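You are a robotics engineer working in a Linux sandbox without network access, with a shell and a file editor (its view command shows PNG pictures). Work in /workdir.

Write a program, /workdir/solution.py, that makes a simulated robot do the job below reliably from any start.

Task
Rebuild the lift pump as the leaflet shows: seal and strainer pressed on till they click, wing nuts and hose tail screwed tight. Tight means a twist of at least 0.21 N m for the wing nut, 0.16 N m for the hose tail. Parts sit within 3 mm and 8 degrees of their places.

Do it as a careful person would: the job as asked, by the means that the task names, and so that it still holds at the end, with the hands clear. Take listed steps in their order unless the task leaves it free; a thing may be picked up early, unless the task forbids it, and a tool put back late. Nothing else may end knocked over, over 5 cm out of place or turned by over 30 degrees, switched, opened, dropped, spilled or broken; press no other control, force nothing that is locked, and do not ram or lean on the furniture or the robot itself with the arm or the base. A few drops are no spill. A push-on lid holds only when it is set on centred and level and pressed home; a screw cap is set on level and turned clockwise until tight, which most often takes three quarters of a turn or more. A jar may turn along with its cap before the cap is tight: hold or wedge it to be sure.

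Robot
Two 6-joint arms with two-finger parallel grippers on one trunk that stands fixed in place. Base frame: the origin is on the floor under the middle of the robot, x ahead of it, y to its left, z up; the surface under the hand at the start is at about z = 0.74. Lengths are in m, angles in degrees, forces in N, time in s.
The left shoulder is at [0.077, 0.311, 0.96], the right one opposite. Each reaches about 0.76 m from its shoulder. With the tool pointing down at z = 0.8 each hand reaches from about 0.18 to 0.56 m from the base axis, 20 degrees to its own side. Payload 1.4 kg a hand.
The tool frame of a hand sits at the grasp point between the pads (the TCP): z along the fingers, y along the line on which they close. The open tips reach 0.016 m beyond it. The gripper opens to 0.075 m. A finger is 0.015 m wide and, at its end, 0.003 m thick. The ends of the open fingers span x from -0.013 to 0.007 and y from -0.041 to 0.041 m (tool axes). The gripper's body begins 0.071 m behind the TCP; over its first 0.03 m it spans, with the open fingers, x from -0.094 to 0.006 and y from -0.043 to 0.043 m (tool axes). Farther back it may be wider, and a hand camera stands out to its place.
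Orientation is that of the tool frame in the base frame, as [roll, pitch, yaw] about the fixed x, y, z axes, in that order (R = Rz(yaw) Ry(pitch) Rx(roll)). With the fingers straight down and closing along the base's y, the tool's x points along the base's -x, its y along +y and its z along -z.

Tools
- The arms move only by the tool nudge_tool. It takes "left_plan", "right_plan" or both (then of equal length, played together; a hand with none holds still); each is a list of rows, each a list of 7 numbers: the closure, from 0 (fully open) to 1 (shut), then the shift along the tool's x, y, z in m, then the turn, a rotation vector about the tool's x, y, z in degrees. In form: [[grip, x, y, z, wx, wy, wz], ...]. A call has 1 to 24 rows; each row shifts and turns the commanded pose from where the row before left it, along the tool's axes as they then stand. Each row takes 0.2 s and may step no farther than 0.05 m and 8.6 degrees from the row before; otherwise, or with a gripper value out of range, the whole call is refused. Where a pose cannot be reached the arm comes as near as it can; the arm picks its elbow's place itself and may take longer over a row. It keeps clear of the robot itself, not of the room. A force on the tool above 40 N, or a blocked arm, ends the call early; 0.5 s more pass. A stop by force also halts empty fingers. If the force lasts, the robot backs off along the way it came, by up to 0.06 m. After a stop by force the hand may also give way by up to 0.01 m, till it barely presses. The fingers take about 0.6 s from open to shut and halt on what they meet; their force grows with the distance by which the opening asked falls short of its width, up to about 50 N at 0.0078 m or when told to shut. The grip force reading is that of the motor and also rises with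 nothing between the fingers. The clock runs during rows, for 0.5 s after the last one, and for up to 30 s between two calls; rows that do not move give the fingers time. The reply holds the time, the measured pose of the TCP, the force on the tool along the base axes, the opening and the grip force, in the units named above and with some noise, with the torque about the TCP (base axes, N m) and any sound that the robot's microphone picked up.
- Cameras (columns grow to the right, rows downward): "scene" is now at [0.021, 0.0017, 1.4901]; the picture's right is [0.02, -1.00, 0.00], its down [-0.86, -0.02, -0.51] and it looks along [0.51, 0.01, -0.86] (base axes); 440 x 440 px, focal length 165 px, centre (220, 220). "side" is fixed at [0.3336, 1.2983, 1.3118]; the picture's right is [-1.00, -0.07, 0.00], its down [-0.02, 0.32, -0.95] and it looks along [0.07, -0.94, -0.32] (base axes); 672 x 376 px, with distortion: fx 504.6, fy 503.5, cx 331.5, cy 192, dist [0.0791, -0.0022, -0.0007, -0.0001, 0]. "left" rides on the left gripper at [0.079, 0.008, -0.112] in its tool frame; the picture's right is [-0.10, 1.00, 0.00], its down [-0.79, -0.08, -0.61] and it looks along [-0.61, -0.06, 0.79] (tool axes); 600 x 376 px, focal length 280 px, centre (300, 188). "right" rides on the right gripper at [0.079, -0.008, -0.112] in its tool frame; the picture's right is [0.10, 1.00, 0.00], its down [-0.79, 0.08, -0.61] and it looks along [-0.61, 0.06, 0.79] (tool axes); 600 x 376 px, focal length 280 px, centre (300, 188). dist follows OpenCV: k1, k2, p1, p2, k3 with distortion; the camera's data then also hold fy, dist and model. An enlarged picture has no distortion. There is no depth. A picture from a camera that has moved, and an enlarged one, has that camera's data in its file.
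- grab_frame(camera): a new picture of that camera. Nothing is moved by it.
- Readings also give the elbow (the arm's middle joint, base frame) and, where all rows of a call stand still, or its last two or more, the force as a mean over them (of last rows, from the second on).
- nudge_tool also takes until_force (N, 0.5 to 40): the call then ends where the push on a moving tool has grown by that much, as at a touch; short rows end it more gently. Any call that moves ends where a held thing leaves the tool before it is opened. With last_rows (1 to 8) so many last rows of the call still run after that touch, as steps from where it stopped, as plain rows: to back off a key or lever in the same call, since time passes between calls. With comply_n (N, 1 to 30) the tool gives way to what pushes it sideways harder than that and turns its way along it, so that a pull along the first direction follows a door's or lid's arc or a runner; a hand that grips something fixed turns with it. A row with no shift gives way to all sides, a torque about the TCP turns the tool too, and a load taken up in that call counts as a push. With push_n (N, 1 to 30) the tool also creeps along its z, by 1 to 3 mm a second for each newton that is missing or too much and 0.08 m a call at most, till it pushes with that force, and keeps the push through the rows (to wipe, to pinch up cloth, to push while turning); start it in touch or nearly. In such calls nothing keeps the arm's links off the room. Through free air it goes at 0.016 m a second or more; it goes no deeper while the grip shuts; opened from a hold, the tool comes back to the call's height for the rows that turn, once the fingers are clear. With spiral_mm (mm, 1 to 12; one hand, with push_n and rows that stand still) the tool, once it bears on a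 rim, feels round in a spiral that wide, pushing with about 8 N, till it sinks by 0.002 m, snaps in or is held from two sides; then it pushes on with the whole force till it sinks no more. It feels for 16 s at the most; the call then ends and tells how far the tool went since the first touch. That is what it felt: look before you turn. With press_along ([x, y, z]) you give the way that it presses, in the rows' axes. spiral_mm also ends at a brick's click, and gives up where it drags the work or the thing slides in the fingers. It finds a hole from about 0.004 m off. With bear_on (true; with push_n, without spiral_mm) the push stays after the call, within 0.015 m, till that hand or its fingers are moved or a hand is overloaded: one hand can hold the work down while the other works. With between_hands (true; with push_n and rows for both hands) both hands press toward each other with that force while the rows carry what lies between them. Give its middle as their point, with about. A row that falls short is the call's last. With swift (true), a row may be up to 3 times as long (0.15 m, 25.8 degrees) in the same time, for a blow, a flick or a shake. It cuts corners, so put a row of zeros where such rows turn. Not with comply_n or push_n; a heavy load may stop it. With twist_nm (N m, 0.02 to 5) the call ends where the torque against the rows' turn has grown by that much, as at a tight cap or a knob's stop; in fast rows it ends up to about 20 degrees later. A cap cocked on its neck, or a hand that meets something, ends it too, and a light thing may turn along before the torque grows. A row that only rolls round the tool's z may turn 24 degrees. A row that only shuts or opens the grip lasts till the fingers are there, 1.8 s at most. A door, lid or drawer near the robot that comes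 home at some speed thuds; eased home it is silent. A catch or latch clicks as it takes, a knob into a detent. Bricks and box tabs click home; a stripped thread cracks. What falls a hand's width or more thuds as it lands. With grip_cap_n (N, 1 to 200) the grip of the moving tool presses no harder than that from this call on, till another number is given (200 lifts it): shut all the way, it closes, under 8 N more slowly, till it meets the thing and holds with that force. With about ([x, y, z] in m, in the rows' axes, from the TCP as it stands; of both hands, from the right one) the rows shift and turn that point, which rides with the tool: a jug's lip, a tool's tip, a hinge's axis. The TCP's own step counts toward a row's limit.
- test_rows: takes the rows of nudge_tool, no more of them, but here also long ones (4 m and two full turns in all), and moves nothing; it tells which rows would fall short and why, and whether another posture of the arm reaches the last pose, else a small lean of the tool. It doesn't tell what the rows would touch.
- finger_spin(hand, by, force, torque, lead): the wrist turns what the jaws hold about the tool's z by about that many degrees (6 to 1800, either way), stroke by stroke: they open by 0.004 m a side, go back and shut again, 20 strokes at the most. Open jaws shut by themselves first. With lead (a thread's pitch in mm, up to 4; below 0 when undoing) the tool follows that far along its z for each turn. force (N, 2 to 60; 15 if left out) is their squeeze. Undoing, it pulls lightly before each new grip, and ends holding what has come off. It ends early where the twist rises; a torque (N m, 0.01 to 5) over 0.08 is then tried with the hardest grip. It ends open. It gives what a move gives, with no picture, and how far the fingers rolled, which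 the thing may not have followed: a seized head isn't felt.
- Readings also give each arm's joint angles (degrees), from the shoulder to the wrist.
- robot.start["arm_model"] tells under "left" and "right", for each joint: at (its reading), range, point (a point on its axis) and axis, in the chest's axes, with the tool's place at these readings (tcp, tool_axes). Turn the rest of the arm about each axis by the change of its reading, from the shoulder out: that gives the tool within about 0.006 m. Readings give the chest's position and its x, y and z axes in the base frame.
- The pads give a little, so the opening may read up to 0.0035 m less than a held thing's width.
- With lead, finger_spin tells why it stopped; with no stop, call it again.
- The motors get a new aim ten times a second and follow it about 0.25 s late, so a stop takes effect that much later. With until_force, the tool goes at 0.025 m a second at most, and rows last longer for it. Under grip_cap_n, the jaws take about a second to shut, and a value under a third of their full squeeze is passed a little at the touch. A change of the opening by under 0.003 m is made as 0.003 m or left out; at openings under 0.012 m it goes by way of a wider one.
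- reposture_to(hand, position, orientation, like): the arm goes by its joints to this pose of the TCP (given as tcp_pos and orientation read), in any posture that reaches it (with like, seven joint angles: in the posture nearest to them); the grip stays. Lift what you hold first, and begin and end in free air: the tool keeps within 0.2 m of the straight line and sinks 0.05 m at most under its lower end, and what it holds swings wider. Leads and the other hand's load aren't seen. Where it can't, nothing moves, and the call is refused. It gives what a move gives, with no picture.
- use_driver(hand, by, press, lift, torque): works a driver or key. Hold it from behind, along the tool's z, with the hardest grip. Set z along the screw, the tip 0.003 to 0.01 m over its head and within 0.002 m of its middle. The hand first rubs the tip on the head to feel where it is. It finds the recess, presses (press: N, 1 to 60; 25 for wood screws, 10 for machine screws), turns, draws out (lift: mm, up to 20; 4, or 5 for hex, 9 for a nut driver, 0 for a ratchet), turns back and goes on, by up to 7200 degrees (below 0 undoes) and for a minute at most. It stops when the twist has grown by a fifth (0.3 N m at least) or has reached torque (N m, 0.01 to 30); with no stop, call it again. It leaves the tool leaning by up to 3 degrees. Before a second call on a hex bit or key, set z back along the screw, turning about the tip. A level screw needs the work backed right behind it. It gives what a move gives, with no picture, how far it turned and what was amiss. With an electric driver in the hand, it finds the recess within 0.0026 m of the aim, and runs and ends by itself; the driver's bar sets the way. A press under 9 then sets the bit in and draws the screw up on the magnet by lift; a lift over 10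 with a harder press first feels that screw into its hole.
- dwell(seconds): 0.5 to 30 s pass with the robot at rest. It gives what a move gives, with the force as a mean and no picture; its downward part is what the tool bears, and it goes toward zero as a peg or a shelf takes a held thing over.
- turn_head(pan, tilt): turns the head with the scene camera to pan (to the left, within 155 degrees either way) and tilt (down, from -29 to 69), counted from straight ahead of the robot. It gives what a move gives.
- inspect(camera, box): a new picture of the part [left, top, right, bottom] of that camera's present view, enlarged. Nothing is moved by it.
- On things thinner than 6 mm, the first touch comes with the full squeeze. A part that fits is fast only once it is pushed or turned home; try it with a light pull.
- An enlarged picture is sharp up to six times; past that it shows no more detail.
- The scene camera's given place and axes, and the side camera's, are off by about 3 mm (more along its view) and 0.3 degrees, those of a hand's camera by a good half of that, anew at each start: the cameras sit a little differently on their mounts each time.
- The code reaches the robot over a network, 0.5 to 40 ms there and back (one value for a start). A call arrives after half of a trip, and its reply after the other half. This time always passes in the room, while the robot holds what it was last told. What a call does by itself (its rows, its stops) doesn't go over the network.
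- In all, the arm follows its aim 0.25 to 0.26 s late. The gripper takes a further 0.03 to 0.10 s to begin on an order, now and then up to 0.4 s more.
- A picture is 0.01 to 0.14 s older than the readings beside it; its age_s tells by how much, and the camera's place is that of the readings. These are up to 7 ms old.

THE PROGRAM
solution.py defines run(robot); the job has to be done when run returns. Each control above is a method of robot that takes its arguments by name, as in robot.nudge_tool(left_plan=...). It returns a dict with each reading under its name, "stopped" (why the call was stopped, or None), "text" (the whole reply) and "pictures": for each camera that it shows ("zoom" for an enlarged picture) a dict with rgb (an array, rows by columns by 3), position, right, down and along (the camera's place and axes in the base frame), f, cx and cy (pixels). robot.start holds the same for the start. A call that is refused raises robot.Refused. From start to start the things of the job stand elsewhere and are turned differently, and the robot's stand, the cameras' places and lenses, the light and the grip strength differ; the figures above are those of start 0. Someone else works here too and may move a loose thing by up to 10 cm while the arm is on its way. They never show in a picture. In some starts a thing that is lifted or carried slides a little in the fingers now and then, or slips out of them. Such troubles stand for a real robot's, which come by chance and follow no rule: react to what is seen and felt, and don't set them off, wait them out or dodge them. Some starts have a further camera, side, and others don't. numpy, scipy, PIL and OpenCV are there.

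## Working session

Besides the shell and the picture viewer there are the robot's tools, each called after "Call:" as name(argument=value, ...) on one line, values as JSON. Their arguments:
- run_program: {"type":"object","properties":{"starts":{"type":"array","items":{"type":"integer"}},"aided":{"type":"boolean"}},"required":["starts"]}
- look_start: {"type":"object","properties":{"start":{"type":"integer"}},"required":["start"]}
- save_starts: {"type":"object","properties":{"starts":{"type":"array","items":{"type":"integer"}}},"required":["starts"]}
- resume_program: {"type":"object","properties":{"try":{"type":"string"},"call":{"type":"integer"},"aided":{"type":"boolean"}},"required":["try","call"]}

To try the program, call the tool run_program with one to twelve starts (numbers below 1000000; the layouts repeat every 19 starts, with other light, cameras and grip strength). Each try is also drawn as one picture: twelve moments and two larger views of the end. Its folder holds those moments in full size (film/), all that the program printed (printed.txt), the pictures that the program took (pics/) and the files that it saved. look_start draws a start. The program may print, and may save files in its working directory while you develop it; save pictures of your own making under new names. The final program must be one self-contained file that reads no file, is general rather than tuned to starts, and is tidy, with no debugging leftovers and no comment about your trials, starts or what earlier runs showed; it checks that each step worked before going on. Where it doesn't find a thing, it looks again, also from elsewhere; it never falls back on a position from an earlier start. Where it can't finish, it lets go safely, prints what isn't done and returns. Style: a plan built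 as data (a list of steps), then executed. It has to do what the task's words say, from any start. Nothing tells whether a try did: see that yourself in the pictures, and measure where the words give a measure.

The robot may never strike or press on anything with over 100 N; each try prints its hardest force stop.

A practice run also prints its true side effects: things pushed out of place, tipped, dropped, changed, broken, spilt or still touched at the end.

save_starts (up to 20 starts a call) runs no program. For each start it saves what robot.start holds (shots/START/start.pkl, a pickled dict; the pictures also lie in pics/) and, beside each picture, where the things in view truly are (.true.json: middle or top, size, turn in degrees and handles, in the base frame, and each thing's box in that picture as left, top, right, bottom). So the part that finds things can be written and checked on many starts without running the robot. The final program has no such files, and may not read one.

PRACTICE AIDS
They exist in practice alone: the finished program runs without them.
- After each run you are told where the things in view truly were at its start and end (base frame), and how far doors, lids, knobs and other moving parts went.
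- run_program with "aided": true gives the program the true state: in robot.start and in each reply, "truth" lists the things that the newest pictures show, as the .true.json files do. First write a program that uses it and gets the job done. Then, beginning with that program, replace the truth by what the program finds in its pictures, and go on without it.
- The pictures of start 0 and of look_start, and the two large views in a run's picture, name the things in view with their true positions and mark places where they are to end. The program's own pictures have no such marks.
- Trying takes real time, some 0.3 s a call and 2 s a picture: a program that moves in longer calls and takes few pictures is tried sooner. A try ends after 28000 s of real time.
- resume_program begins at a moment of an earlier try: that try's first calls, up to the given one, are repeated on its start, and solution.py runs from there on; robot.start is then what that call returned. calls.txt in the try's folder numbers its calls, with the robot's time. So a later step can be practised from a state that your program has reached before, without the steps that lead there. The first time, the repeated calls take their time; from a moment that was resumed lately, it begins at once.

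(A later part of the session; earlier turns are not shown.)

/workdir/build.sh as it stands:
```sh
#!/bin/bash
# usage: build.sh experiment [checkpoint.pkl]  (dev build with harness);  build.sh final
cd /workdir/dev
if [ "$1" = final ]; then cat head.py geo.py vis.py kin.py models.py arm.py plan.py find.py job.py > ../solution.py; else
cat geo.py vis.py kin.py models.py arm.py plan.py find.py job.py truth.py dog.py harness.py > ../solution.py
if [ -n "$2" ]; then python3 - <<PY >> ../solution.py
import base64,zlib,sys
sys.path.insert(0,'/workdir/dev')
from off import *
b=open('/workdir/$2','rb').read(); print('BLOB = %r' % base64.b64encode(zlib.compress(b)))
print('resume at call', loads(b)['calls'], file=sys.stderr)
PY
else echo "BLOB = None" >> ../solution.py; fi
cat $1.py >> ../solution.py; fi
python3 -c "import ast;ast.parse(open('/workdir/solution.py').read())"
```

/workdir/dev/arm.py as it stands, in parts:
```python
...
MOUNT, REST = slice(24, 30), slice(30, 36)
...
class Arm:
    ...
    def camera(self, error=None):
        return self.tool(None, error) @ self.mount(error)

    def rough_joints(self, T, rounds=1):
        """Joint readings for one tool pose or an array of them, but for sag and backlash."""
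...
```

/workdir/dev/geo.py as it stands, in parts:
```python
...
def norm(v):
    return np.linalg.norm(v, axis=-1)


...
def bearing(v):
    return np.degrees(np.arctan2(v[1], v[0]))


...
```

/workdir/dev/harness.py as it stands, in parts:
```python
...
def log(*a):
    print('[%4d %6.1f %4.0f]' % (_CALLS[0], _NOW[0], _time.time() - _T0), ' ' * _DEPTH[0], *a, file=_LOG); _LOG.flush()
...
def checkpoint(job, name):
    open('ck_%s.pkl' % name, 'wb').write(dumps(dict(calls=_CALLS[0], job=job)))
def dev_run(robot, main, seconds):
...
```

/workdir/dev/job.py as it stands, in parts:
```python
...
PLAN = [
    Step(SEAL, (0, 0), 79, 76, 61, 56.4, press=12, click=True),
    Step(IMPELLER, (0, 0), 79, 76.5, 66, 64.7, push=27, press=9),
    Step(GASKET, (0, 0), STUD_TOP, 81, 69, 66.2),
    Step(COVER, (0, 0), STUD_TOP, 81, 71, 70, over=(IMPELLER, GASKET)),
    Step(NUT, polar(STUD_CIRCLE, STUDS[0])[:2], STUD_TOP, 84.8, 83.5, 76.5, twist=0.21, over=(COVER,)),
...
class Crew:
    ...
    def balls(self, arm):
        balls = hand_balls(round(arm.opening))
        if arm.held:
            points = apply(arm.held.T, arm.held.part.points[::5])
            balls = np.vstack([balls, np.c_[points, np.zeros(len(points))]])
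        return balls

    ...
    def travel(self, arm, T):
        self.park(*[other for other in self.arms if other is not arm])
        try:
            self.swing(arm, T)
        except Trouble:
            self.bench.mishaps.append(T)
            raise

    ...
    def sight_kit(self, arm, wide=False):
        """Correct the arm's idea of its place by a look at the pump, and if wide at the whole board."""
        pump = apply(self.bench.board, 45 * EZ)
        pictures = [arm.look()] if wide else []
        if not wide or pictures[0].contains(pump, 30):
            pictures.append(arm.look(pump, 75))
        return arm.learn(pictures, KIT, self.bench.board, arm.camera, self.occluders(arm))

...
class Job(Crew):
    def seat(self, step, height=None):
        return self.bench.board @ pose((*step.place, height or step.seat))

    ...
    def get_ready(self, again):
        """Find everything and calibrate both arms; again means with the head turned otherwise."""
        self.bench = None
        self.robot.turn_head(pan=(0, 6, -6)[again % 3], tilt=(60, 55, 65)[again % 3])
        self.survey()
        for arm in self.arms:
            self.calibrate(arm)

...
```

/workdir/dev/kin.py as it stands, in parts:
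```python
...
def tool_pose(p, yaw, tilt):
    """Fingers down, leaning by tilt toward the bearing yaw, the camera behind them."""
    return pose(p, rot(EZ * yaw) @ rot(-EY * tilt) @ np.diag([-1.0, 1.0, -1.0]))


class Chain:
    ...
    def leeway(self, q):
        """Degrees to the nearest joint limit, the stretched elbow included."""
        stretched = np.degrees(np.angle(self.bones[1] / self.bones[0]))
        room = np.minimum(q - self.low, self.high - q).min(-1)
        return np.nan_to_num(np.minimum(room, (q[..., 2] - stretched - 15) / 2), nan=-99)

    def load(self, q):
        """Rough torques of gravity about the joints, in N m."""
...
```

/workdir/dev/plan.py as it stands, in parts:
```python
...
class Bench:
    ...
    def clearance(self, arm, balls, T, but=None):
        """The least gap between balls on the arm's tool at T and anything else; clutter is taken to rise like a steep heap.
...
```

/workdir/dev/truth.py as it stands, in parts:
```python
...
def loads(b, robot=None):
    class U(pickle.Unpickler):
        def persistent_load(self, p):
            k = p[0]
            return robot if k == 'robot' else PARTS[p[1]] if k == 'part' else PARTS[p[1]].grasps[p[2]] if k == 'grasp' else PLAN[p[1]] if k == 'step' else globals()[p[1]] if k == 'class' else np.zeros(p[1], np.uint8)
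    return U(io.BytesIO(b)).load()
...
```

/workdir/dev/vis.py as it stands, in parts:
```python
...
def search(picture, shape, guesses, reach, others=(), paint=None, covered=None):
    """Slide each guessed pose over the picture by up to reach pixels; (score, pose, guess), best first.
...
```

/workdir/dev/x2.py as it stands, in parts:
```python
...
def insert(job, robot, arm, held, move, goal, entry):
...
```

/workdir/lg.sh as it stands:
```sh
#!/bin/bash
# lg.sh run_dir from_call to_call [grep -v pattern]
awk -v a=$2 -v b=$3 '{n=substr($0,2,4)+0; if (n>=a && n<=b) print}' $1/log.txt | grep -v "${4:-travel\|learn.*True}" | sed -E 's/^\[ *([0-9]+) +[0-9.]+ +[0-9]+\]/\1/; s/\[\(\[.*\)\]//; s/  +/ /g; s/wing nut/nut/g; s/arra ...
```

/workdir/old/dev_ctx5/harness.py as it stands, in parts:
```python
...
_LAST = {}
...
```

```bash
cd /workdir && W=260 ./lg.sh runs/048_start116 440 680 "try \[" | cut -c1-260 | head -150
```

```text
441 sight True nut mid [406.5 36.1 763.4] tilt 1 yaw 134 moved [-1.23 -0.11 -0.03 0.08 0.09 -1.95] ['0.47/0.18/0.38'] o012
443 grip right 0.0 -> 28.6
445 held True nut 0.50 [ 1.77 0.36 -0.16 1.27 0.11 3.78] open 28.6 world nut mid [406.2 37. 801.1] tilt 1 yaw -48 [] o013
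445 PUT ON
445 travel right p [532.4 -18.6 878.5] yaw 76 tilt 30 side -1
447 learn right True 0.71 n342 [-5.5 2.06 0.04 -0.07 0.31 0.41] q3 55 o014
448 held True nut 0.44 [ 0.06 -0.02 -0. 0.4 0.33 0.53] open 28.6 world nut mid [526.1 -10. 869.4] tilt 1 yaw -17 [] o015
450 learn right True 0.57 n403 [-1. -0.04 -0.19 -0.02 0.12 0.01] q3 57 
451 held True nut 0.50 [ 0.02 -0.02 -0.03 -1.77 0.03 -3.51] open 28.6 world nut mid [532.7 -15.3 856.6] tilt 0 yaw -14 [] o016
455 settle [-0.08 0.88 0.42 0.11 0.06 0.12] tries 4
456 feel_in True [ 0.67 0.82 -0.66] calls 1 F [2.0, 0.6, 3.8]
457 thread z 835.8 F [-5.6, -4.2, 0.2]
458 thread z 839.0 F [-2.4, -1.0, -5.0]
459 thread z 838.2 F [4.6, 4.3, 1.3]
459 started True p [532.4 -18.6 854.3] yaw 76 tilt 30 side -0 -> p [529.1 -13.4 854.9] yaw -14 tilt 32 side -1 z 84.2
462 learn right True 0.66 n210 [ 0.7 -0.54 0.19 0. -0.05 0.01] q3 49 
463 on seat nut True 0.41 [-0.05 0.19 6. -0.33 -0.09 75.38] 5] yaw -13 tilt 32 side -1 [] o017
463 SCREW
464 travel right p [532.5 -19.3 887.8] yaw 81 tilt 35 side 0
466 learn right True 0.70 n355 [-5.08 2.2 -0.22 -0.06 0.34 0.34] q3 57 o018
468 learn right True 0.66 n388 [-2.6 0.44 0.01 -0.06 0.07 -0. ] q3 62 o019
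469 on seat nut True 0.36 [ 0.09 0.02 6.58 1.11 0.05 73.42] .6] yaw 81 tilt 35 side -0 [] o020
471 <nudge_tool {'swift': True}> right hand out of reach, approached as far as the arm can: row 1 (row 1: the arm can't take that pose from this posture; short by 0.0 m and 4.0 degrees)
471 !! run Stopped the arm fell short 
471 RECOVER
476 STEP 5 nut again 2
477 travel right p [499.5 -34.3 932.7] yaw 31 tilt 30 side 0
479 learn right True 0.67 n230 [ 0.46 -0.21 0.31 0.02 -0.1 -0.08] q3 74 
480 on seat nut True 0.44 [ 0.07 -0.14 6.27 0.06 -0.05 161.68] 3.2] yaw 30 tilt 30 side 0 [] o021
480 SCREW
481 travel right p [533.4 -19.6 889. ] yaw 91 tilt 45 side 0
483 learn right True 0.68 n297 [-7.11 1.63 -0.76 -0.07 0.62 0.39] q3 59 o022
485 learn right True 0.58 n301 [-2.07 1.31 0.08 -0.08 -0.09 -0.01] q3 62 
486 on seat nut True 0.37 [ 0.12 0.14 6.15 0.16 0.32 161.93] 1.6] yaw 91 tilt 45 side 0 [] o023
488 <nudge_tool {'swift': True}> right hand out of reach, approached as far as the arm can: row 1 (row 1: the arm can't take that pose from this posture; short by 0.0 m and 4.0 degrees)
488 !! run Stopped the arm fell short 
488 RECOVER
493 STEP 5 nut again 3
494 travel right p [499.5 -34.3 932.7] yaw 31 tilt 30 side 0
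496 learn right True 0.67 n228 [ 0.01 0.02 0.36 0.03 -0.1 -0.03] q3 74 
497 on seat nut True 0.37 [ 0.18 -0.15 5.86 0.92 0.3 53.79] 3.9] yaw 31 tilt 30 side 0 [] o024
497 SCREW
498 travel right p [532.5 -19.3 887.7] yaw 81 tilt 35 side 0
500 learn right True 0.71 n351 [-5.84 1.87 -0.34 -0.13 0.4 0.4 ] q3 56 o025
502 learn right True 0.59 n400 [-1.32 0. 0.23 0. 0.03 -0.05] q3 61 
503 on seat nut True 0.36 [ 0.98 -0.18 5.85 -0.15 -0.43 54.97] 7.1] yaw 81 tilt 35 side 0 [] o026
505 <nudge_tool {'swift': True}> right hand out of reach, approached as far as the arm can: row 1 (row 1: the arm can't take that pose from this posture; short by 0.0 m and 4.0 degrees)
505 !! run Stopped the arm fell short 
505 RECOVER
510 STEP 5 nut again 4
511 travel right p [499.5 -34.3 932.7] yaw 31 tilt 30 side 0
513 learn right True 0.66 n229 [-0.01 0.12 0.31 0.01 -0.08 -0.03] q3 74 
514 on seat nut True 0.46 [ 0.17 -0.2 5.76 -0.92 -0.2 153. ] 3.7] yaw 30 tilt 31 side 0 [] o027
514 SCREW
515 travel left p [528.1 -15.3 888. ] yaw 11 tilt 40 side 0
518 learn left True 0.74 n161 [-0.63 -0.09 -0.86 0.07 0.13 -0.06] q3 61 
520 learn left True 0.61 n205 [ 0.74 0.26 0.61 -0.02 -0.04 0.04] q3 66 
521 on seat nut True 0.34 [ 0.06 -0.14 5.69 -0.65 0.79 153.85] .9] yaw 12 tilt 40 side -0 [] o028
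524 learn left True 0.61 n210 [ 0.38 0. 0.13 -0.01 -0.04 0.01] q3 66 
525 on seat nut True 0.30 [ 0.03 -0.04 5.79 -0.81 -1.17 89.82] .6] yaw 12 tilt 40 side -0 [] o029
527 <nudge_tool {'swift': True}> left hand out of reach, approached as far as the arm can: row 1 (row 1: the arm can't take that pose from this posture; short by 0.0 m and 3.0 degrees)
527 !! run Stopped the arm fell short 
527 RECOVER
532 STEP 5 nut again 5
532 travel right p [499.5 -34.3 932.7] yaw 31 tilt 30 side 0
534 learn right True 0.63 n228 [-0.62 0.75 0.31 0.04 0.01 0.02] q3 74 
535 on seat nut True 0.41 [-0.16 0.31 4.91 -0.36 -0.08 -2.06] .4] yaw 31 tilt 31 side -0 [] o030
535 SCREW
536 travel right p [534. -20.4 887.8] yaw 96 tilt 55 side 0
538 learn right True 0.49 n194 [-9.11 0.78 -2.22 0.54 0.17 0.62] q3 60 o031
540 learn right True 0.49 n250 [ 0.27 -5.03 0.81 -0.06 0.65 0.38] q3 61 o032
541 on seat nut True 0.42 [ 0.33 -0.05 3.38 -1.01 1.14 6.35] 1.8] yaw 97 tilt 55 side 1 [] o033
544 learn right True 0.46 n281 [-8.75 2.65 -0.98 0. 0.44 0.1 ] q3 67 o034
545 on seat nut True 0.43 [ 0.16 0.01 4.34 -0.34 -0.3 53.39] 8.6] yaw 96 tilt 55 side 0 [] o035
548 learn right True 0.43 n283 [-5. 2.06 -1.43 0.2 1.18 0.5 ] q3 67 o036
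549 on seat nut True 0.23 [ 1.04 0.09 2.9 4.1 3.65 147.53] 7.6] yaw 97 tilt 55 side 1 [] o037
551 lag 0.50 twist 0.08 open 28.3 wring -0.15
551 tighten 0
553 learn right True 0.45 n291 [-6.52 0.29 -0.95 0.24 0.92 0.44] q3 67 o038
554 on seat nut True 0.35 [ 2.05 0.28 3.39 0.23 0.83 45.75] 7. ] yaw 97 tilt 55 side 1 [] o039
557 learn right True 0.47 n293 [-8.61 2.3 -0.88 -0.05 0.4 -0.04] q3 66 o040
558 on seat nut True 0.37 [ 0.19 0.03 3.75 0.27 0.35 139.97] 8.3] yaw 96 tilt 55 side 0 [] o041
561 learn right True 0.44 n300 [-9.11 3.14 -1.37 -0.04 0.46 0.08] q3 67 o042
562 on seat nut True 0.41 [-0.18 0.06 2.96 -0.51 -0.15 47.15] 7.3] yaw 96 tilt 55 side 0 [] o043
564 lag 0.40 twist 0.14 open 2.8 wring -0.18
564 tighten 0
566 learn right True 0.49 n294 [-8.69 1.63 -0.57 -0.09 0.3 -0.07] q3 67 o044
567 on seat nut True 0.43 [ 0.1 -0. 3.66 0.65 1.01 152.83] .5] yaw 96 tilt 55 side -0 [] o045
570 learn right True 0.47 n296 [-8.26 1.81 -0.78 -0.08 0.37 -0.12] q3 67 o046
571 on seat nut True 0.40 [ 0.25 0.1 2.97 -0.54 -0.5 49.87] 8.1] yaw 96 tilt 55 side 0 [] o047
573 lag -0.15 twist 0.04 open 12.6 wring -0.34
573 tighten 0
574 <nudge_tool {'swift': True}> right hand out of reach, approached as far as the arm can: row 1 (row 1: the arm can't take that pose from this posture; short by 0.0 m and 3.0 degrees)
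574 !! run Stopped the arm fell short 
574 RECOVER
579 STEP 5 nut again 6
580 travel right p [499.5 -34.3 932.7] yaw 31 tilt 30 side 0
582 learn right True 0.66 n230 [ 0.1 -0.14 0.1 -0.02 -0.08 -0.06] q3 74 
583 on seat nut True 0.44 [ 0.16 -0.28 3.79 -0.26 -0.45 155.89] .3] yaw 31 tilt 30 side -0 [] o048
583 SCREW
584 travel left p [527.7 -17. 886.7] yaw 26 tilt 55 side 0
587 learn left True 0.69 n117 [ 0.38 0. 0.45 -0.01 -0.04 -0.01] q3 60 
589 learn left True 0.61 n175 [ 0.07 0.25 -0.05 -0.01 0.01 0. ] q3 64 
590 on seat nut True 0.41 [ 0.15 -0.26 3.11 0.16 0.45 155.76] .3] yaw 26 tilt 55 side -0 [] o049
593 learn left True 0.62 n184 [ 0.22 0.23 0.2 -0.01 -0.01 0. ] q3 65 
594 on seat nut True 0.43 [-0. 0. 2.67 0.8 0.29 72.67] .2] yaw 26 tilt 55 side -0 [] o050
596 lag -0.07 twist 0.13 open 28.6 wring -0.33
596 tighten 0
598 learn left True 0.62 n179 [ 0.3 0.18 -0.14 -0.01 -0.01 -0.01] q3 64 
599 on seat nut True 0.40 [ 0. -0. 2.15 0.45 0.01 -2.73] 7.4] yaw 26 tilt 55 side 0 [] o051
601 lag 0.43 twist 0.09 open 12.6 wring -0.17
601 tighten 0
603 learn left True 0.60 n168 [ 0.2 -0.06 -0.26 0.02 -0. -0.02] q3 64 
604 on seat nut True 0.51 [-0.03 -0.03 1.88 0.88 0.81 85.21] .4] yaw 27 tilt 55 side -0 [] o052
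606 lag 0.22 twist 0.09 open 28.6 wring -0.24
606 tighten 0
608 learn left True 0.62 n182 [ 0.17 0.16 0.1 -0.02 -0.01 0. ] q3 65 
609 on seat nut True 0.42 [-0.02 0.06 1.66 0.08 -0.28 -1.09] .6] yaw 26 tilt 55 side -0 [] o053
611 lag 0.93 twist 0.05 open 12.6 wring -0.02
611 tighten 0
613 learn left True 0.61 n182 [ 0.32 0.08 0.18 -0.01 -0.01 -0.01] q3 64 
614 on seat nut True 0.49 [-0.01 -0.07 1.64 0.68 0.84 84.57] .3] yaw 26 tilt 55 side -0 [] o054
616 lag 0.62 twist 0.05 open 28.6 wring -0.12
616 tighten 0
618 learn left True 0.64 n181 [ 0.32 0.07 0.13 -0.01 0.01 -0. ] q3 65 
619 on seat nut True 0.44 [-0.04 0.09 1.13 -0.13 0.01 -0.57] .2] yaw 26 tilt 55 side -0 [] o055
621 lag 1.06 twist 0.09 open 12.6 wring 0.02
621 tighten 0
623 learn left True 0.60 n184 [ 0.18 0.03 0.22 -0.02 -0.02 0. ] q3 65 
624 on seat nut True 0.48 [-0.01 -0.05 1.15 0.62 0.84 85.09] 7.1] yaw 26 tilt 55 side 0 [] o056
626 lag 0.56 twist 0.07 open 28.6 wring -0.13
626 tighten 0
628 learn left True 0.62 n180 [ 0.35 0.21 0.35 0.01 -0.03 -0.01] q3 65 
629 on seat nut False 0.59 [ -0. 0. -3.73 3.43 -1.27 170.7 ] 8.] yaw 27 tilt 55 side -0 [] o057
629 !! screw Trouble the nut is not on its thread 
629 RECOVER
632 STEP 5 nut again 7
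632 travel right p [499.5 -34.3 932.7] yaw 31 tilt 30 side 0
634 learn right True 0.75 n230 [ 0.41 -0.19 0.18 0.03 -0.04 -0.03] q3 74 
635 on seat nut True 0.35 [-0.01 -0.01 1.55 -1.04 0.39 15.47] 4. ] yaw 31 tilt 30 side 0 [] o058
635 SCREW
636 travel right p [532.5 -19.3 883.3] yaw 81 tilt 35 side 0
638 learn right True 0.71 n361 [-5.81 1.96 0.07 -0.15 0.35 0.27] q3 58 o059
640 learn right True 0.55 n406 [-1.31 0.08 0.33 0. 0.05 -0. ] q3 63 
641 on seat nut True 0.46 [ 1.19 -0.21 2.95 0.4 0.15 15.42] 2.9] yaw 81 tilt 35 side 0 [] o060
643 lag 0.31 twist 0.08 open 12.3 wring -0.15
643 tighten 0
645 learn right True 0.51 n397 [-5.44 0.09 -0.68 -0.11 0.44 0.17] q3 64 o061
646 on seat nut True 0.40 [ 1.03 -0.23 0.51 1.73 -1.32 153.19] 7.2] yaw 81 tilt 35 side 0 [] o062
648 lag 0.26 twist 0.13 open 28.6 wring -0.16
```

```bash
cd /workdir && cat dev/kin.py; sed -n '99,102p;156,158p' runs/048_start116/calls.txt | cut -c1-400; wc -l runs/048_start116/calls.txt; cat t90.py
```

```text
# ---------------------------------------------------------------- arm kinematics

JOINTS = [0, 1, 3, 4, 5, 6]


def camera_pose(shot):
    axes = np.stack([shot['right'], shot['down'], shot['along']], 1)
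    return pose(np.array(shot['position']) * 1000, Rotation.from_matrix(axes).as_matrix())


def read_pose(reply, hand):
    R = Rotation.from_euler('xyz', reply[hand + '_orientation'], degrees=True).as_matrix()
    return pose(np.array(reply[hand + '_tcp_pos']) * 1000, R)


def tool_pose(p, yaw, tilt):
    """Fingers down, leaning by tilt toward the bearing yaw, the camera behind them."""
    return pose(p, rot(EZ * yaw) @ rot(-EY * tilt) @ np.diag([-1.0, 1.0, -1.0]))


class Chain:
    """Kinematics of an arm: a turret, three joints in its plane (as complex numbers), wrist yaw and roll."""

    def __init__(self, start, hand):
        model = start['arm_model'][hand]
        home = np.array(model['at'])[JOINTS]
        points, axes = np.array(model['point'])[JOINTS] * 1000, np.array(model['axis'])[JOINTS]
        self.low, self.high = np.array(model['range'])[JOINTS].T
        self.base = pose(np.array(start['chest position']) * 1000, np.array(start['chest axes']).T) @ pose(points[0])
        wrist = points[5] + axes[5] * ((points[4] - points[5]) @ axes[5])
        x, _, z = apply(spin(-home[0] * axes[0, 2]), np.array([*points[1:4], wrist]) - points[0]).T
        self.shoulder = x[0] + 1j * z[0]
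        self.bones = np.diff(x + 1j * z) * np.exp(1j * np.radians(np.cumsum(home[1:4])))
        self.wrist = np.array(model['tool_axes']) @ (wrist - np.array(model['tcp']) * 1000)

    def knuckles(self, q):
        bones = self.bones * np.exp(-1j * np.radians(np.cumsum(q[1:4])))
        return self.shoulder + np.r_[0, np.cumsum(bones)]

    def forward(self, q):
        wrist = self.knuckles(q)[3]
        R = rot(EY * sum(q[1:4])) @ rot(EX * (q[4] - 90)) @ rot(EZ * q[5])
        return self.base @ spin(q[0]) @ pose((wrist.real, 0, wrist.imag), R) @ pose(-self.wrist)

    def inverse(self, T):
        """Joint angles for one pose or an array of poses; NaN where out of reach."""
        T = inv(self.base) @ T @ pose(self.wrist)
        turret = np.arctan2(T[..., 1, 3], T[..., 0, 3])
        c, s = np.cos(turret)[..., None], np.sin(turret)[..., None]
        X, Y, Z = c * T[..., 0, :] + s * T[..., 1, :], c * T[..., 1, :] - s * T[..., 0, :], T[..., 2, :]
        pitch = np.arctan2(X[..., 2], Z[..., 2]) % (2 * np.pi)
        span = X[..., 3] + 1j * Z[..., 3] - self.shoulder - self.bones[2] * np.exp(-1j * pitch)
        a, b = self.bones[:2]
        with np.errstate(invalid='ignore'):
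            upper = np.angle(span) + np.arccos((abs(span) ** 2 + abs(a) ** 2 - abs(b) ** 2) / (2 * abs(span) * abs(a)))
            fore = np.angle(span - abs(a) * np.exp(1j * upper))
            first, second = np.angle(a) - upper, np.angle(b) - fore
            return np.degrees(np.stack([turret, first, second - first, pitch - second,
                                        np.arccos(Y[..., 2]), np.arctan2(Y[..., 0], Y[..., 1])], -1))

    def leeway(self, q):
        """Degrees to the nearest joint limit, the stretched elbow included."""
        stretched = np.degrees(np.angle(self.bones[1] / self.bones[0]))
        room = np.minimum(q - self.low, self.high - q).min(-1)
        return np.nan_to_num(np.minimum(room, (q[..., 2] - stretched - 15) / 2), nan=-99)

    def load(self, q):
        """Rough torques of gravity about the joints, in N m."""
        T = inv(self.base @ spin(q[0])) @ self.forward(q)
        r = self.knuckles(q).real
        hand = apply(T, (-35, 0, -100))
        masses, reach = np.array([1.5, 1.0, 0.85, 0.75]), np.r_[(r[:-1] + r[1:]) / 2, hand[0]]
        torque = 0.75 * np.cross(hand - (r[3], 0, hand[2]), -EZ)
        return 0.00981 * np.r_[0, [masses[i:] @ (reach[i:] - r[i]) for i in range(3)],
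                               torque @ rot(EY * sum(q[1:4]))[:, 0], torque @ T[:3, 2]]
99 130.4 s inspect
100 131.9 s nudge_tool
101 131.9 s inspect
102 132.1 s inspect
156 191.5 s nudge_tool
157 191.6 s inspect
158 191.7 s inspect
1060 runs/048_start116/calls.txt
import sys,re; sys.path.insert(0,'/workdir/dev')
from off import *
for d in sorted(glob.glob('runs/046_*')):
  out=[]
  for k in (4,5,6,9):
    f=d+'/ck_%d_0.pkl'%k
    if not os.path.exists(f): continue
    job=loads(open(f,'rb').read())['job']; job.bench.mishaps=[]
    t=time.time(); arm,hold,low,high=job.way_to_turn(job.todo[0]); seat=job.seat(job.todo[0])
    out.append('%s t%.0f %3.0f e%.0f'%(arm.hand[0],tool_tilt(hold),high-low,min(arm.rough_joints(seat@spin(y)@hold)[2] for y in (low,high))))
  print(d[-3:],job.bench.board[:2,3].round(),' | '.join(out),'%.1fs'%(time.time()-t))
```

```bash
cd /workdir && grep -h "short by" runs/04[468]_start*/log.txt | sed 's/.*<nudge_tool//' | cut -c1-220 | sort | uniq -c | sort -rn | head -30; grep -c "short by" runs/04[468]_start*/log.txt | grep -v ":0"
```

```text
      3  {'swift': True}> right hand out of reach, approached as far as the arm can: row 1 (row 1: the arm can't take that pose from this posture; short by 0.0 m and 4.0 degrees)
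      2  {'swift': True}> right hand out of reach, approached as far as the arm can: row 1 (row 1: the arm can't take that pose from this posture; short by 0.0 m and 3.0 degrees)
      2  {'swift': True}> left hand out of reach, approached as far as the arm can: row 1 (row 1: the arm can't take that pose from this posture; short by 0.0 m and 3.0 degrees)
      1  {}> right hand out of reach, approached as far as the arm can: row 22 (row 22: the arm would meet the robot's body; short by 0.003 m and 1.0 degrees)
      1  {}> right hand out of reach, approached as far as the arm can: row 19 (row 19: the arm would meet the robot's body; short by 0.003 m and 1.0 degrees)
      1  {}> left hand out of reach, approached as far as the arm can: row 2 (row 2: the arm would meet the robot's body; short by 0.02 m and 4.0 degrees)
      1  {}> left hand out of reach, approached as far as the arm can: row 11 (row 11: the arm would meet the robot's body; short by 0.022 m and 1.0 degrees)
runs/044_start111/log.txt:4
runs/044_start97/log.txt:2
runs/048_start116/log.txt:5
```

```bash
cd /workdir && cat > t91.py <<'E'
import sys,re; sys.path.insert(0,'/workdir/dev')
from off import *
np.set_printoptions(precision=1,suppress=True,linewidth=200)
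for d in sorted(glob.glob('runs/04[468]_*')):
  cks=sorted(glob.glob(d+'/ck_*.pkl'))
  job=loads(open(cks[0],'rb').read())['job']; arms={a.hand:a for a in job.arms}
  last={}; n=0; big=[]; step=None
  for l in open(d+'/log.txt'):
    if 'STEP' in l: step=l.split('STEP')[1].split()[0]
    m=re.search(r'travel (\w+) p \[(.*?)\] yaw (\S+) tilt (\S+)',l)
    if m: last[m[1]]=tool_pose(np.array(m[2].split(),float),float(m[3]),float(m[4]))
    m=re.search(r'learn (\w+) (\w+) (\S+) n\d+ \[(.*?)\] q3 (\d+)',l)
    if m and step:
      n+=1; c=np.array(m[4].split(),float)
      if norm(c[:3])>3.5:
        a=arms[m[1]]; q=a.rough_joints(last[m[1]])
        big.append('   %s s%s %s %s q %s q3 %s load %s'%(l[1:5],step,m[1][0],c[:3],q.round(),m[5],np.round(a.chain.load(q)[3:]*10)))
  print(d,n,len(big))
  for b in big[:7]: print(b)
a=job.arms[0]; print(np.degrees(np.angle(a.chain.bones[1]/a.chain.bones[0])), abs(a.chain.bones))
E
OMP_NUM_THREADS=1 python3 t91.py
```

```text
runs/044_start100 122 0
runs/044_start102 108 0
runs/044_start104 132 2
    662 s6 l [ 4.6 -0.3  0.2] q [ -36.   47.   59.   73.   73. -107.] q3 44 load [0. 1. 0.]
    902 s9 l [ 3.8 -0.6  0.4] q [-30.  49.  51.  75.  72. -92.] q3 42 load [1. 1. 0.]
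runs/044_start105 121 0
runs/044_start106 115 0
runs/044_start110 101 0
runs/044_start111 103 0
runs/044_start112 107 0
runs/044_start113 111 0
runs/044_start95 147 0
runs/044_start97 125 19
    219 s4 r [-3.2  1.3 -0.9] q [ 26.  52.  50.  74.  70. -99.] q3 48 load [1. 1. 0.]
    437 s5 r [-4.1  1.8 -0.1] q [ 26.  52.  51.  51.  59. -57.] q3 55 load [5. 2. 0.]
    453 s5 r [-4.6  1.   0. ] q [ 26.  52.  51.  51.  59. -57.] q3 56 load [5. 2. 0.]
    457 s5 r [-3.5  0.6 -0.2] q [ 26.  52.  51.  51.  59. -57.] q3 56 load [5. 2. 0.]
    461 s5 r [-3.6  0.1  0.4] q [ 26.  52.  51.  51.  59. -57.] q3 54 load [5. 2. 0.]
    469 s5 r [-3.5  0.7 -0.3] q [ 26.  52.  51.  51.  59. -57.] q3 56 load [5. 2. 0.]
    656 s6 r [ 4.2 -1.1  0.1] q [  38.   52.   47.   77.   79. -111.] q3 53 load [1. 0. 0.]
runs/044_start99 129 0
runs/046_start114 144 0
runs/046_start116 69 8
    215 s4 r [-4.2  1.9 -0.5] q [ 26.  49.  52.  72.  69. -89.] q3 50 load [2. 1. 0.]
    220 s4 r [-3.5  1.8 -0.4] q [ 26.  49.  52.  72.  69. -89.] q3 58 load [2. 1. 0.]
    241 s4 r [-4.7  2.4 -0. ] q [  30.   50.   51.   76.   79. -110.] q3 57 load [1. 0. 0.]
    245 s4 r [-3.7  1.  -0.1] q [  30.   50.   51.   76.   79. -110.] q3 57 load [1. 0. 0.]
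    249 s4 r [-3.6  1.3  0.2] q [  30.   50.   51.   76.   79. -110.] q3 57 load [1. 0. 0.]
    261 s4 r [-3.3  2.1 -0. ] q [  30.   50.   51.   76.   79. -110.] q3 58 load [1. 0. 0.]
    346 s4 r [-4.5  1.2 -0.2] q [  30.   50.   51.   76.   79. -110.] q3 59 load [1. 0. 0.]
runs/046_start118 124 0
runs/046_start120 107 0
runs/046_start121 111 0
runs/046_start122 117 0
runs/046_start126 150 0
runs/046_start128 140 0
runs/046_start129 91 0
runs/046_start130 114 0
runs/046_start131 123 0
runs/046_start132 104 0
runs/048_start116 108 18
    447 s5 r [-5.5  2.1  0. ] q [ 29.  52.  53.  48.  67. -46.] q3 55 load [6. 1. 0.]
    466 s5 r [-5.1  2.2 -0.2] q [ 27.  49.  57.  45.  61. -51.] q3 57 load [6. 2. 0.]
    483 s5 r [-7.1  1.6 -0.8] q [ 24.  49.  60.  44.  48. -62.] q3 59 load [5. 3. 0.]
    500 s5 r [-5.8  1.9 -0.3] q [ 27.  49.  57.  45.  61. -51.] q3 56 load [6. 2. 0.]
    538 s5 r [-9.1  0.8 -2.2] q [ 21.  50.  62.  42.  37. -68.] q3 60 load [5. 3. 0.]
    540 s5 r [ 0.3 -5.   0.8] q [ 21.  50.  62.  42.  37. -68.] q3 61 load [5. 3. 0.]
    544 s5 r [-8.8  2.6 -1. ] q [ 21.  50.  62.  42.  37. -68.] q3 67 load [5. 3. 0.]
13.763418536716662 [264.  252.3  74. ]
```

```bash
cd /workdir && cat > t92.py <<'E'
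import sys,re; sys.path.insert(0,'/workdir/dev')
from off import *
np.set_printoptions(precision=2,suppress=True,linewidth=220)
for d,k,a in [('044_start97','0_0',1),('044_start97','4_0',1),('044_start97','7_0',1),('046_start116','0_0',1),('046_start116','4_0',1),('048_start116','7_0',1),('044_start104','0_0',0),('044_start104','9_0',0),('046_start128','9_0',1),('046_start114','9_0',1),('044_start95','9_0',1)]:
  job=loads(open('runs/%s/ck_%s.pkl'%(d,k),'rb').read())['job']; e=job.arms[a].error
  print(d,k,'off',e[:6],'sag',e[6:12],'stand',e[18:24]); print('     mount',e[24:30],'drift',e[36:])
E
OMP_NUM_THREADS=1 python3 t92.py; grep "learn right\|travel right" runs/046_start116/log.txt | cut -c1-150 | sed 's/  */ /g' | head -60
```

```text
044_start97 0_0 off [-0.09 -0.45  0.21  6.08  0.9   2.81] sag [ 0.    0.02 -0.01  0.12  0.86  0.  ] stand [21.58 -1.1  -5.91 -0.17  0.07 -0.08]
     mount [-2.49  0.    2.52  0.02 -0.03  0.25] drift [-0.41  0.16 -0.08 -0.17  0.07 -0.07 -0.01  0.   -0.  ]
044_start97 4_0 off [-0.13  0.02  0.22  6.19  0.52  3.05] sag [ 0.    0.05 -0.    0.17  1.15 -0.02] stand [23.39 -1.85 -8.22 -0.04 -1.07 -0.03]
     mount [-2.48  0.    2.52  0.02  0.02  0.25] drift [-0.42  0.18 -0.06 -0.19  0.07 -0.06 -0.01  0.   -0.  ]
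044_start97 7_0 off [ 0.02 -0.18  0.61  5.4   0.81  3.4 ] sag [ 0.    0.1   0.03  0.67  0.63 -0.05] stand [25.2  -3.17 -3.89  0.11 -1.1   0.18]
     mount [-2.51 -0.03  2.59 -0.12 -0.14  0.12] drift [-0.96  0.17 -0.05  0.7   0.04 -0.09 -0.19  0.09 -0.04]
046_start116 0_0 off [ 0.05 -0.2   0.12  5.97  0.86  2.67] sag [ 0.    0.03 -0.01  0.16  0.6   0.01] stand [21.99 -5.82 -4.88 -0.12 -0.11 -0.01]
     mount [-2.46 -0.19  2.23  0.12 -0.12  0.02] drift [-0.34  0.13 -0.08 -0.3   0.11 -0.04 -0.   -0.   -0.  ]
046_start116 4_0 off [-0.01  0.18  0.42  5.89  0.59  2.86] sag [ 0.    0.04 -0.02  0.19  0.69 -0.  ] stand [23.41 -5.7  -5.76 -0.04 -0.95  0.  ]
     mount [-2.48 -0.2   2.26  0.07 -0.11 -0.02] drift [-0.42  0.13 -0.06 -0.16  0.11 -0.04 -0.   -0.   -0.  ]
048_start116 7_0 off [-0.02  0.01  0.53  6.11  0.69  2.92] sag [ 0.    0.07 -0.03  0.16  0.57 -0.04] stand [23.6  -4.63 -5.87  0.07 -1.07 -0.05]
     mount [-2.62 -0.25  2.53 -0.07 -0.24 -0.16] drift [-0.5   0.14 -0.06 -0.1   0.12 -0.08 -0.   -0.   -0.  ]
044_start104 0_0 off [ 0.18 -0.44  0.21  5.28 -0.51  3.73] sag [ 0.    0.04 -0.02  0.11  0.6  -0.  ] stand [18.33 -0.8  -3.76  0.38 -0.36  0.1 ]
     mount [-3.19 -0.43  1.03 -0.25  0.01  0.04] drift [-0.39  0.11 -0.04  0.02  0.09 -0.05  0.01  0.04 -0.02]
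044_start104 9_0 off [ 0.41 -0.14 -0.83  5.79 -1.    4.13] sag [0.   0.08 0.03 0.38 1.24 0.03] stand [14.82 -4.02 -6.53 -0.23 -0.65  0.17]
     mount [-3.14 -0.36  0.91 -0.02  0.04  0.06] drift [-0.31  0.17 -0.11 -0.29  0.1  -0.05  0.56 -0.13  0.05]
046_start128 9_0 off [0.06 0.15 0.2  2.29 0.33 1.24] sag [0.   0.04 0.   0.34 1.01 0.01] stand [ 8.15 -1.63 -3.68  0.25 -1.05  0.04]
     mount [ 1.47  0.04 -0.21  0.11  0.04  0.21] drift [-0.01 -0.03 -0.01  0.02  0.07 -0.05 -0.11  0.   -0.  ]
046_start114 9_0 off [0.36 0.92 0.04 4.57 0.84 1.93] sag [ 0.    0.03  0.01  0.25  0.63 -0.01] stand [ 20.39 -10.47  -5.34   0.25  -1.56   0.37]
     mount [ 1.04 -0.63  1.63 -0.06  0.09 -0.03] drift [-0.07 -0.08 -0.01  0.1   0.13 -0.06 -0.4  -0.04 -0.03]
044_start95 9_0 off [0.33 0.63 0.15 4.51 0.86 1.68] sag [ 0.    0.04  0.06  0.33  0.65 -0.  ] stand [24.53  1.51 -5.07  0.31 -1.43  0.14]
     mount [ 3.08  2.05 -2.57 -0.12 -0.08 -0.11] drift [-0.03 -0.03 -0.02 -0.22  0.05 -0.07 -0.25  0.01 -0.02]
[ 24 47.5 282] travel right p [454.7 -62.1 938.7] yaw 31 tilt 15 side 0
[ 27 54.5 287] learn right True 0.59 n136 [-0. -0. -0. 0. -0. 0.] q3 59 
[ 29 54.5 288] learn right True 0.72 n1069 [ -2.34 -17.74 -5.7 -3.35 4.7 -2.9 ] q3 59 o004_learn
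[ 29 54.5 288] travel right p [486.5 -94. 902.2] yaw 81 tilt 30 side 0
[ 32 57.7 292] learn right True 0.70 n1341 [ 3.12 -0.27 1.06 -0.05 0.4 0.03] q3 79 o005_learn
[ 32 57.7 292] travel right p [410.2 -88.8 892.3] yaw 31 tilt 45 side 0
[ 35 60.7 295] learn right True 0.65 n1225 [ 1.14 -0.85 -2.7 0.3 0.01 0.12] q3 131 o006_learn
[ 35 60.7 295] travel right p [471.8 -25.8 905.7] yaw -24 tilt 15 side 0
[ 38 63.8 299] learn right True 0.70 n1198 [-3.93 2.11 -1.42 0.07 0.13 0.29] q3 48 o007_learn
[ 39 63.8 300] travel right p [404. 62.4 856. ] yaw 46 tilt 20 side 0
[ 42 68.0 304] learn right True 0.65 n883 [ 1.11 -0.8 -1.35 -0.26 -0.08 -0.02] q3 72 
[ 44 71.2 309] travel right p [417.3 76.3 821.8] yaw 45 tilt 20 side 0
[ 52 77.5 316] travel right p [492.3 -37.9 871.6] yaw 30 tilt 19 side -0
[ 54 80.4 321] learn right True 0.59 n600 [ 0.25 0.5 0.66 0.05 -0.18 -0.05] q3 69 
[ 57 81.8 323] learn right True 0.70 n607 [-0.15 -0.13 0.04 0.04 -0.01 -0.03] q3 70 
[ 64 89.1 334] learn right True 0.73 n614 [-0.23 0.06 -0.19 0.02 -0. -0.03] q3 68 
[ 65 89.1 335] travel right p [494.8 -36.2 869.9] yaw 31 tilt 20 side 0
[ 68 91.9 338] learn right True 0.67 n593 [ 0.67 -0.16 0.31 0.06 -0.09 -0.07] q3 68 
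[ 80 106.6 356] learn right True 0.68 n568 [-0.54 -0.77 -0.24 0.02 0.02 -0.07] q3 66 
[ 141 170.9 461] travel right p [ 375.6 -238.2 855.9] yaw 11 tilt -0 side 0
[ 145 177.6 468] learn right True 0.63 n456 [ 1.51 0.51 0.3 0.28 -0.25 -0.33] q3 106 
[ 147 181.5 474] travel right p [ 365.4 -242.9 827.3] yaw -0 tilt 20 side 0
[ 155 188.4 486] travel right p [491.1 -39.1 904.8] yaw 36 tilt 20 side -0
[ 157 191.5 490] learn right True 0.62 n359 [-1.13 0.39 -0.24 0.04 0.06 0.03] q3 63 
[ 159 191.5 492] learn right True 0.59 n404 [-0.01 -0.01 -0.04 -0. 0. 0.01] q3 63 
[ 161 191.5 494] learn right True 0.70 n334 [-0.01 0. -0.01 0. -0. 0.01] q3 63 
[ 164 194.1 498] learn right True 0.66 n369 [ 0.72 -0.13 0.06 -0.01 -0.03 -0.03] q3 69 
[ 173 204.6 517] learn right True 0.63 n465 [-0.43 0.07 -0.2 0.01 0. -0.02] q3 65 
[ 175 206.5 521] travel right p [322.5 -55. 840.4] yaw 43 tilt -0 side 0
[ 178 208.8 524] learn right True 0.65 n357 [ 0.66 0.08 0.26 0.09 -0.03 -0.09] q3 95 
[ 180 212.0 529] travel right p [324.9 -59.8 803.7] yaw -7 tilt -12 side 4
[ 190 222.7 550] travel right p [400.6 30.8 798.6] yaw 43 tilt 55 side 0
[ 193 229.0 559] learn right True 0.41 n920 [ 0.49 -0.4 0.3 -0.04 0.02 -0.02] q3 130 
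[ 199 236.2 576] travel right p [392.1 22.9 853.5] yaw 44 tilt 20 side 0
[ 202 239.0 580] learn right True 0.70 n765 [0.13 0.87 0.07 0.01 0.01 0.07] q3 87 
[ 204 241.7 586] travel right p [401.8 29.3 816.1] yaw 41 tilt 20 side -0
[ 213 249.4 611] travel right p [497. -84.5 895. ] yaw 112 tilt 20 side -0
[ 215 253.6 616] learn right True 0.62 n518 [-4.24 1.88 -0.46 -0.17 0.54 0.51] q3 50 o047_learn
[ 217 253.6 619] learn right True 0.63 n510 [ 0.06 -0. 0.07 0. -0. 0. ] q3 50 
[ 220 255.8 623] learn right True 0.67 n534 [-3.51 1.84 -0.39 -0.04 0.06 0.05] q3 58 o050_learn
[ 235 280.6 724] learn right True 0.62 n271 [-0.97 0.36 -0.77 0.01 0.11 0.1 ] q3 47 
[ 237 283.5 728] travel right p [496.7 -81.8 888.5] yaw 137 tilt 10 side 0
[ 241 291.4 735] learn right True 0.65 n463 [-4.68 2.39 -0. -0.21 0.21 0.39] q3 57 o053_learn
[ 245 300.1 759] learn right True 0.65 n464 [-3.71 0.98 -0.07 -0.3 0.16 0.22] q3 57 o055_learn
[ 249 308.6 782] learn right True 0.62 n461 [-3.57 1.26 0.25 -0.21 0.2 0.28] q3 57 o057_learn
[ 253 317.3 805] learn right True 0.62 n463 [-3.12 0.7 -0.27 -0.29 0.19 0.22] q3 57 o059_learn
[ 257 326.0 828] learn right True 0.62 n460 [-2.97 0.62 -0.08 -0.2 0.16 0.17] q3 58 o061_learn
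[ 261 334.5 853] learn right True 0.62 n468 [-3.33 2.1 -0.01 -0.31 0.01 0.2 ] q3 58 o063_learn
[ 265 343.4 876] learn right True 0.62 n454 [-3. 0.13 -0.15 -0.19 0.22 0.14] q3 58 o065_learn
[ 270 356.4 925] learn right True 0.62 n455 [-3.17 0.81 0.01 -0.2 0.18 0.19] q3 58 o067_learn
[ 292 380.7 1035] learn right True 0.63 n457 [-2.75 0.47 0.08 -0.03 0.25 -0.05] q3 58 o069_learn
[ 306 392.6 1081] learn right True 0.63 n458 [-3.22 0.68 -0.03 -0.09 0.18 0.21] q3 58 o071_learn
[ 311 404.9 1125] learn right True 0.64 n459 [-3.16 0.69 -0.14 -0.23 0.08 0.2 ] q3 59 o073_learn
[ 333 427.2 1232] learn right True 0.62 n456 [-3.07 0.7 0.08 -0.13 -0.01 0.24] q3 58 o075_learn
[ 346 446.9 1296] learn right True 0.61 n457 [-4.5 1.19 -0.18 -0.34 0.16 0.1 ] q3 59 o077_learn
[ 356 455.4 1317] learn right True 0.60 n509 [-2.45 0.38 0.19 0.02 0.22 0.41] q3 50 
[ 358 457.9 1320] travel right p [321.5 76.5 840.1] yaw 55 tilt 10 side 0
[ 360 460.9 1323] learn right True 0.51 n265 [ 0.54 -0.63 -0.37 -0.12 -0.03 -0.02] q3 73 
[ 399 513.6 1381] travel right p [403.2 33.4 817.2] yaw 29 tilt 39 side 0
[ 408 527.0 1395] travel right p [532.5 -21. 878.7] yaw 81 tilt 39 side 0
```

```bash
cd /workdir && cat > dev/x30.py <<'E'
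def main(job):
    job.get_ready(0); rng = np.random.default_rng(1); data = []
    checkpoint(job, 'ready')
    for arm in job.arms:
        poses = []
        while len(poses) < 42:
            step = PLAN[rng.choice([4, 5, 6, 9, 0])]
            p = job.seat(step, rng.uniform(118, 165))[:3, 3]
            T = tool_pose(p, bearing(p - arm.chain.base[:3, 3]) + rng.uniform(-110, 110), rng.uniform(5, 58))
            q = arm.rough_joints(T)
            if arm.chain.leeway(q) > 6 and (q[2] < 75 or rng.random() < 0.3) and job.bench.clearance(arm, job.balls(arm), T) > 12: poses.append((q, T))
        q = arm.q
        while poses:
            k = int(np.argmin([norm(a - q) for a, _ in poses])); q, T = poses.pop(k)
            try:
                job.travel(arm, T)
                joints = job.robot.last[arm.hand + '_joint angles']
                arm.cov[REST, REST] += np.diag(np.array([3, 3, 3, .4, .4, .4]) ** 2)
                if job.sight_kit(arm, wide=True):
                    data.append(dict(hand=arm.hand, q=arm.q, way=arm.way, camera=arm.camera(), share=_LAST['fit'].share, info=_LAST['fit'].info, joints=joints, aim=arm.aim))
            except Trouble as e: log(e)
            pickle.dump(data, open('data.pkl', 'wb'))
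def run(robot): dev_run(robot, main, 3000)
E
./build.sh x30
```

```text
(no output)
```

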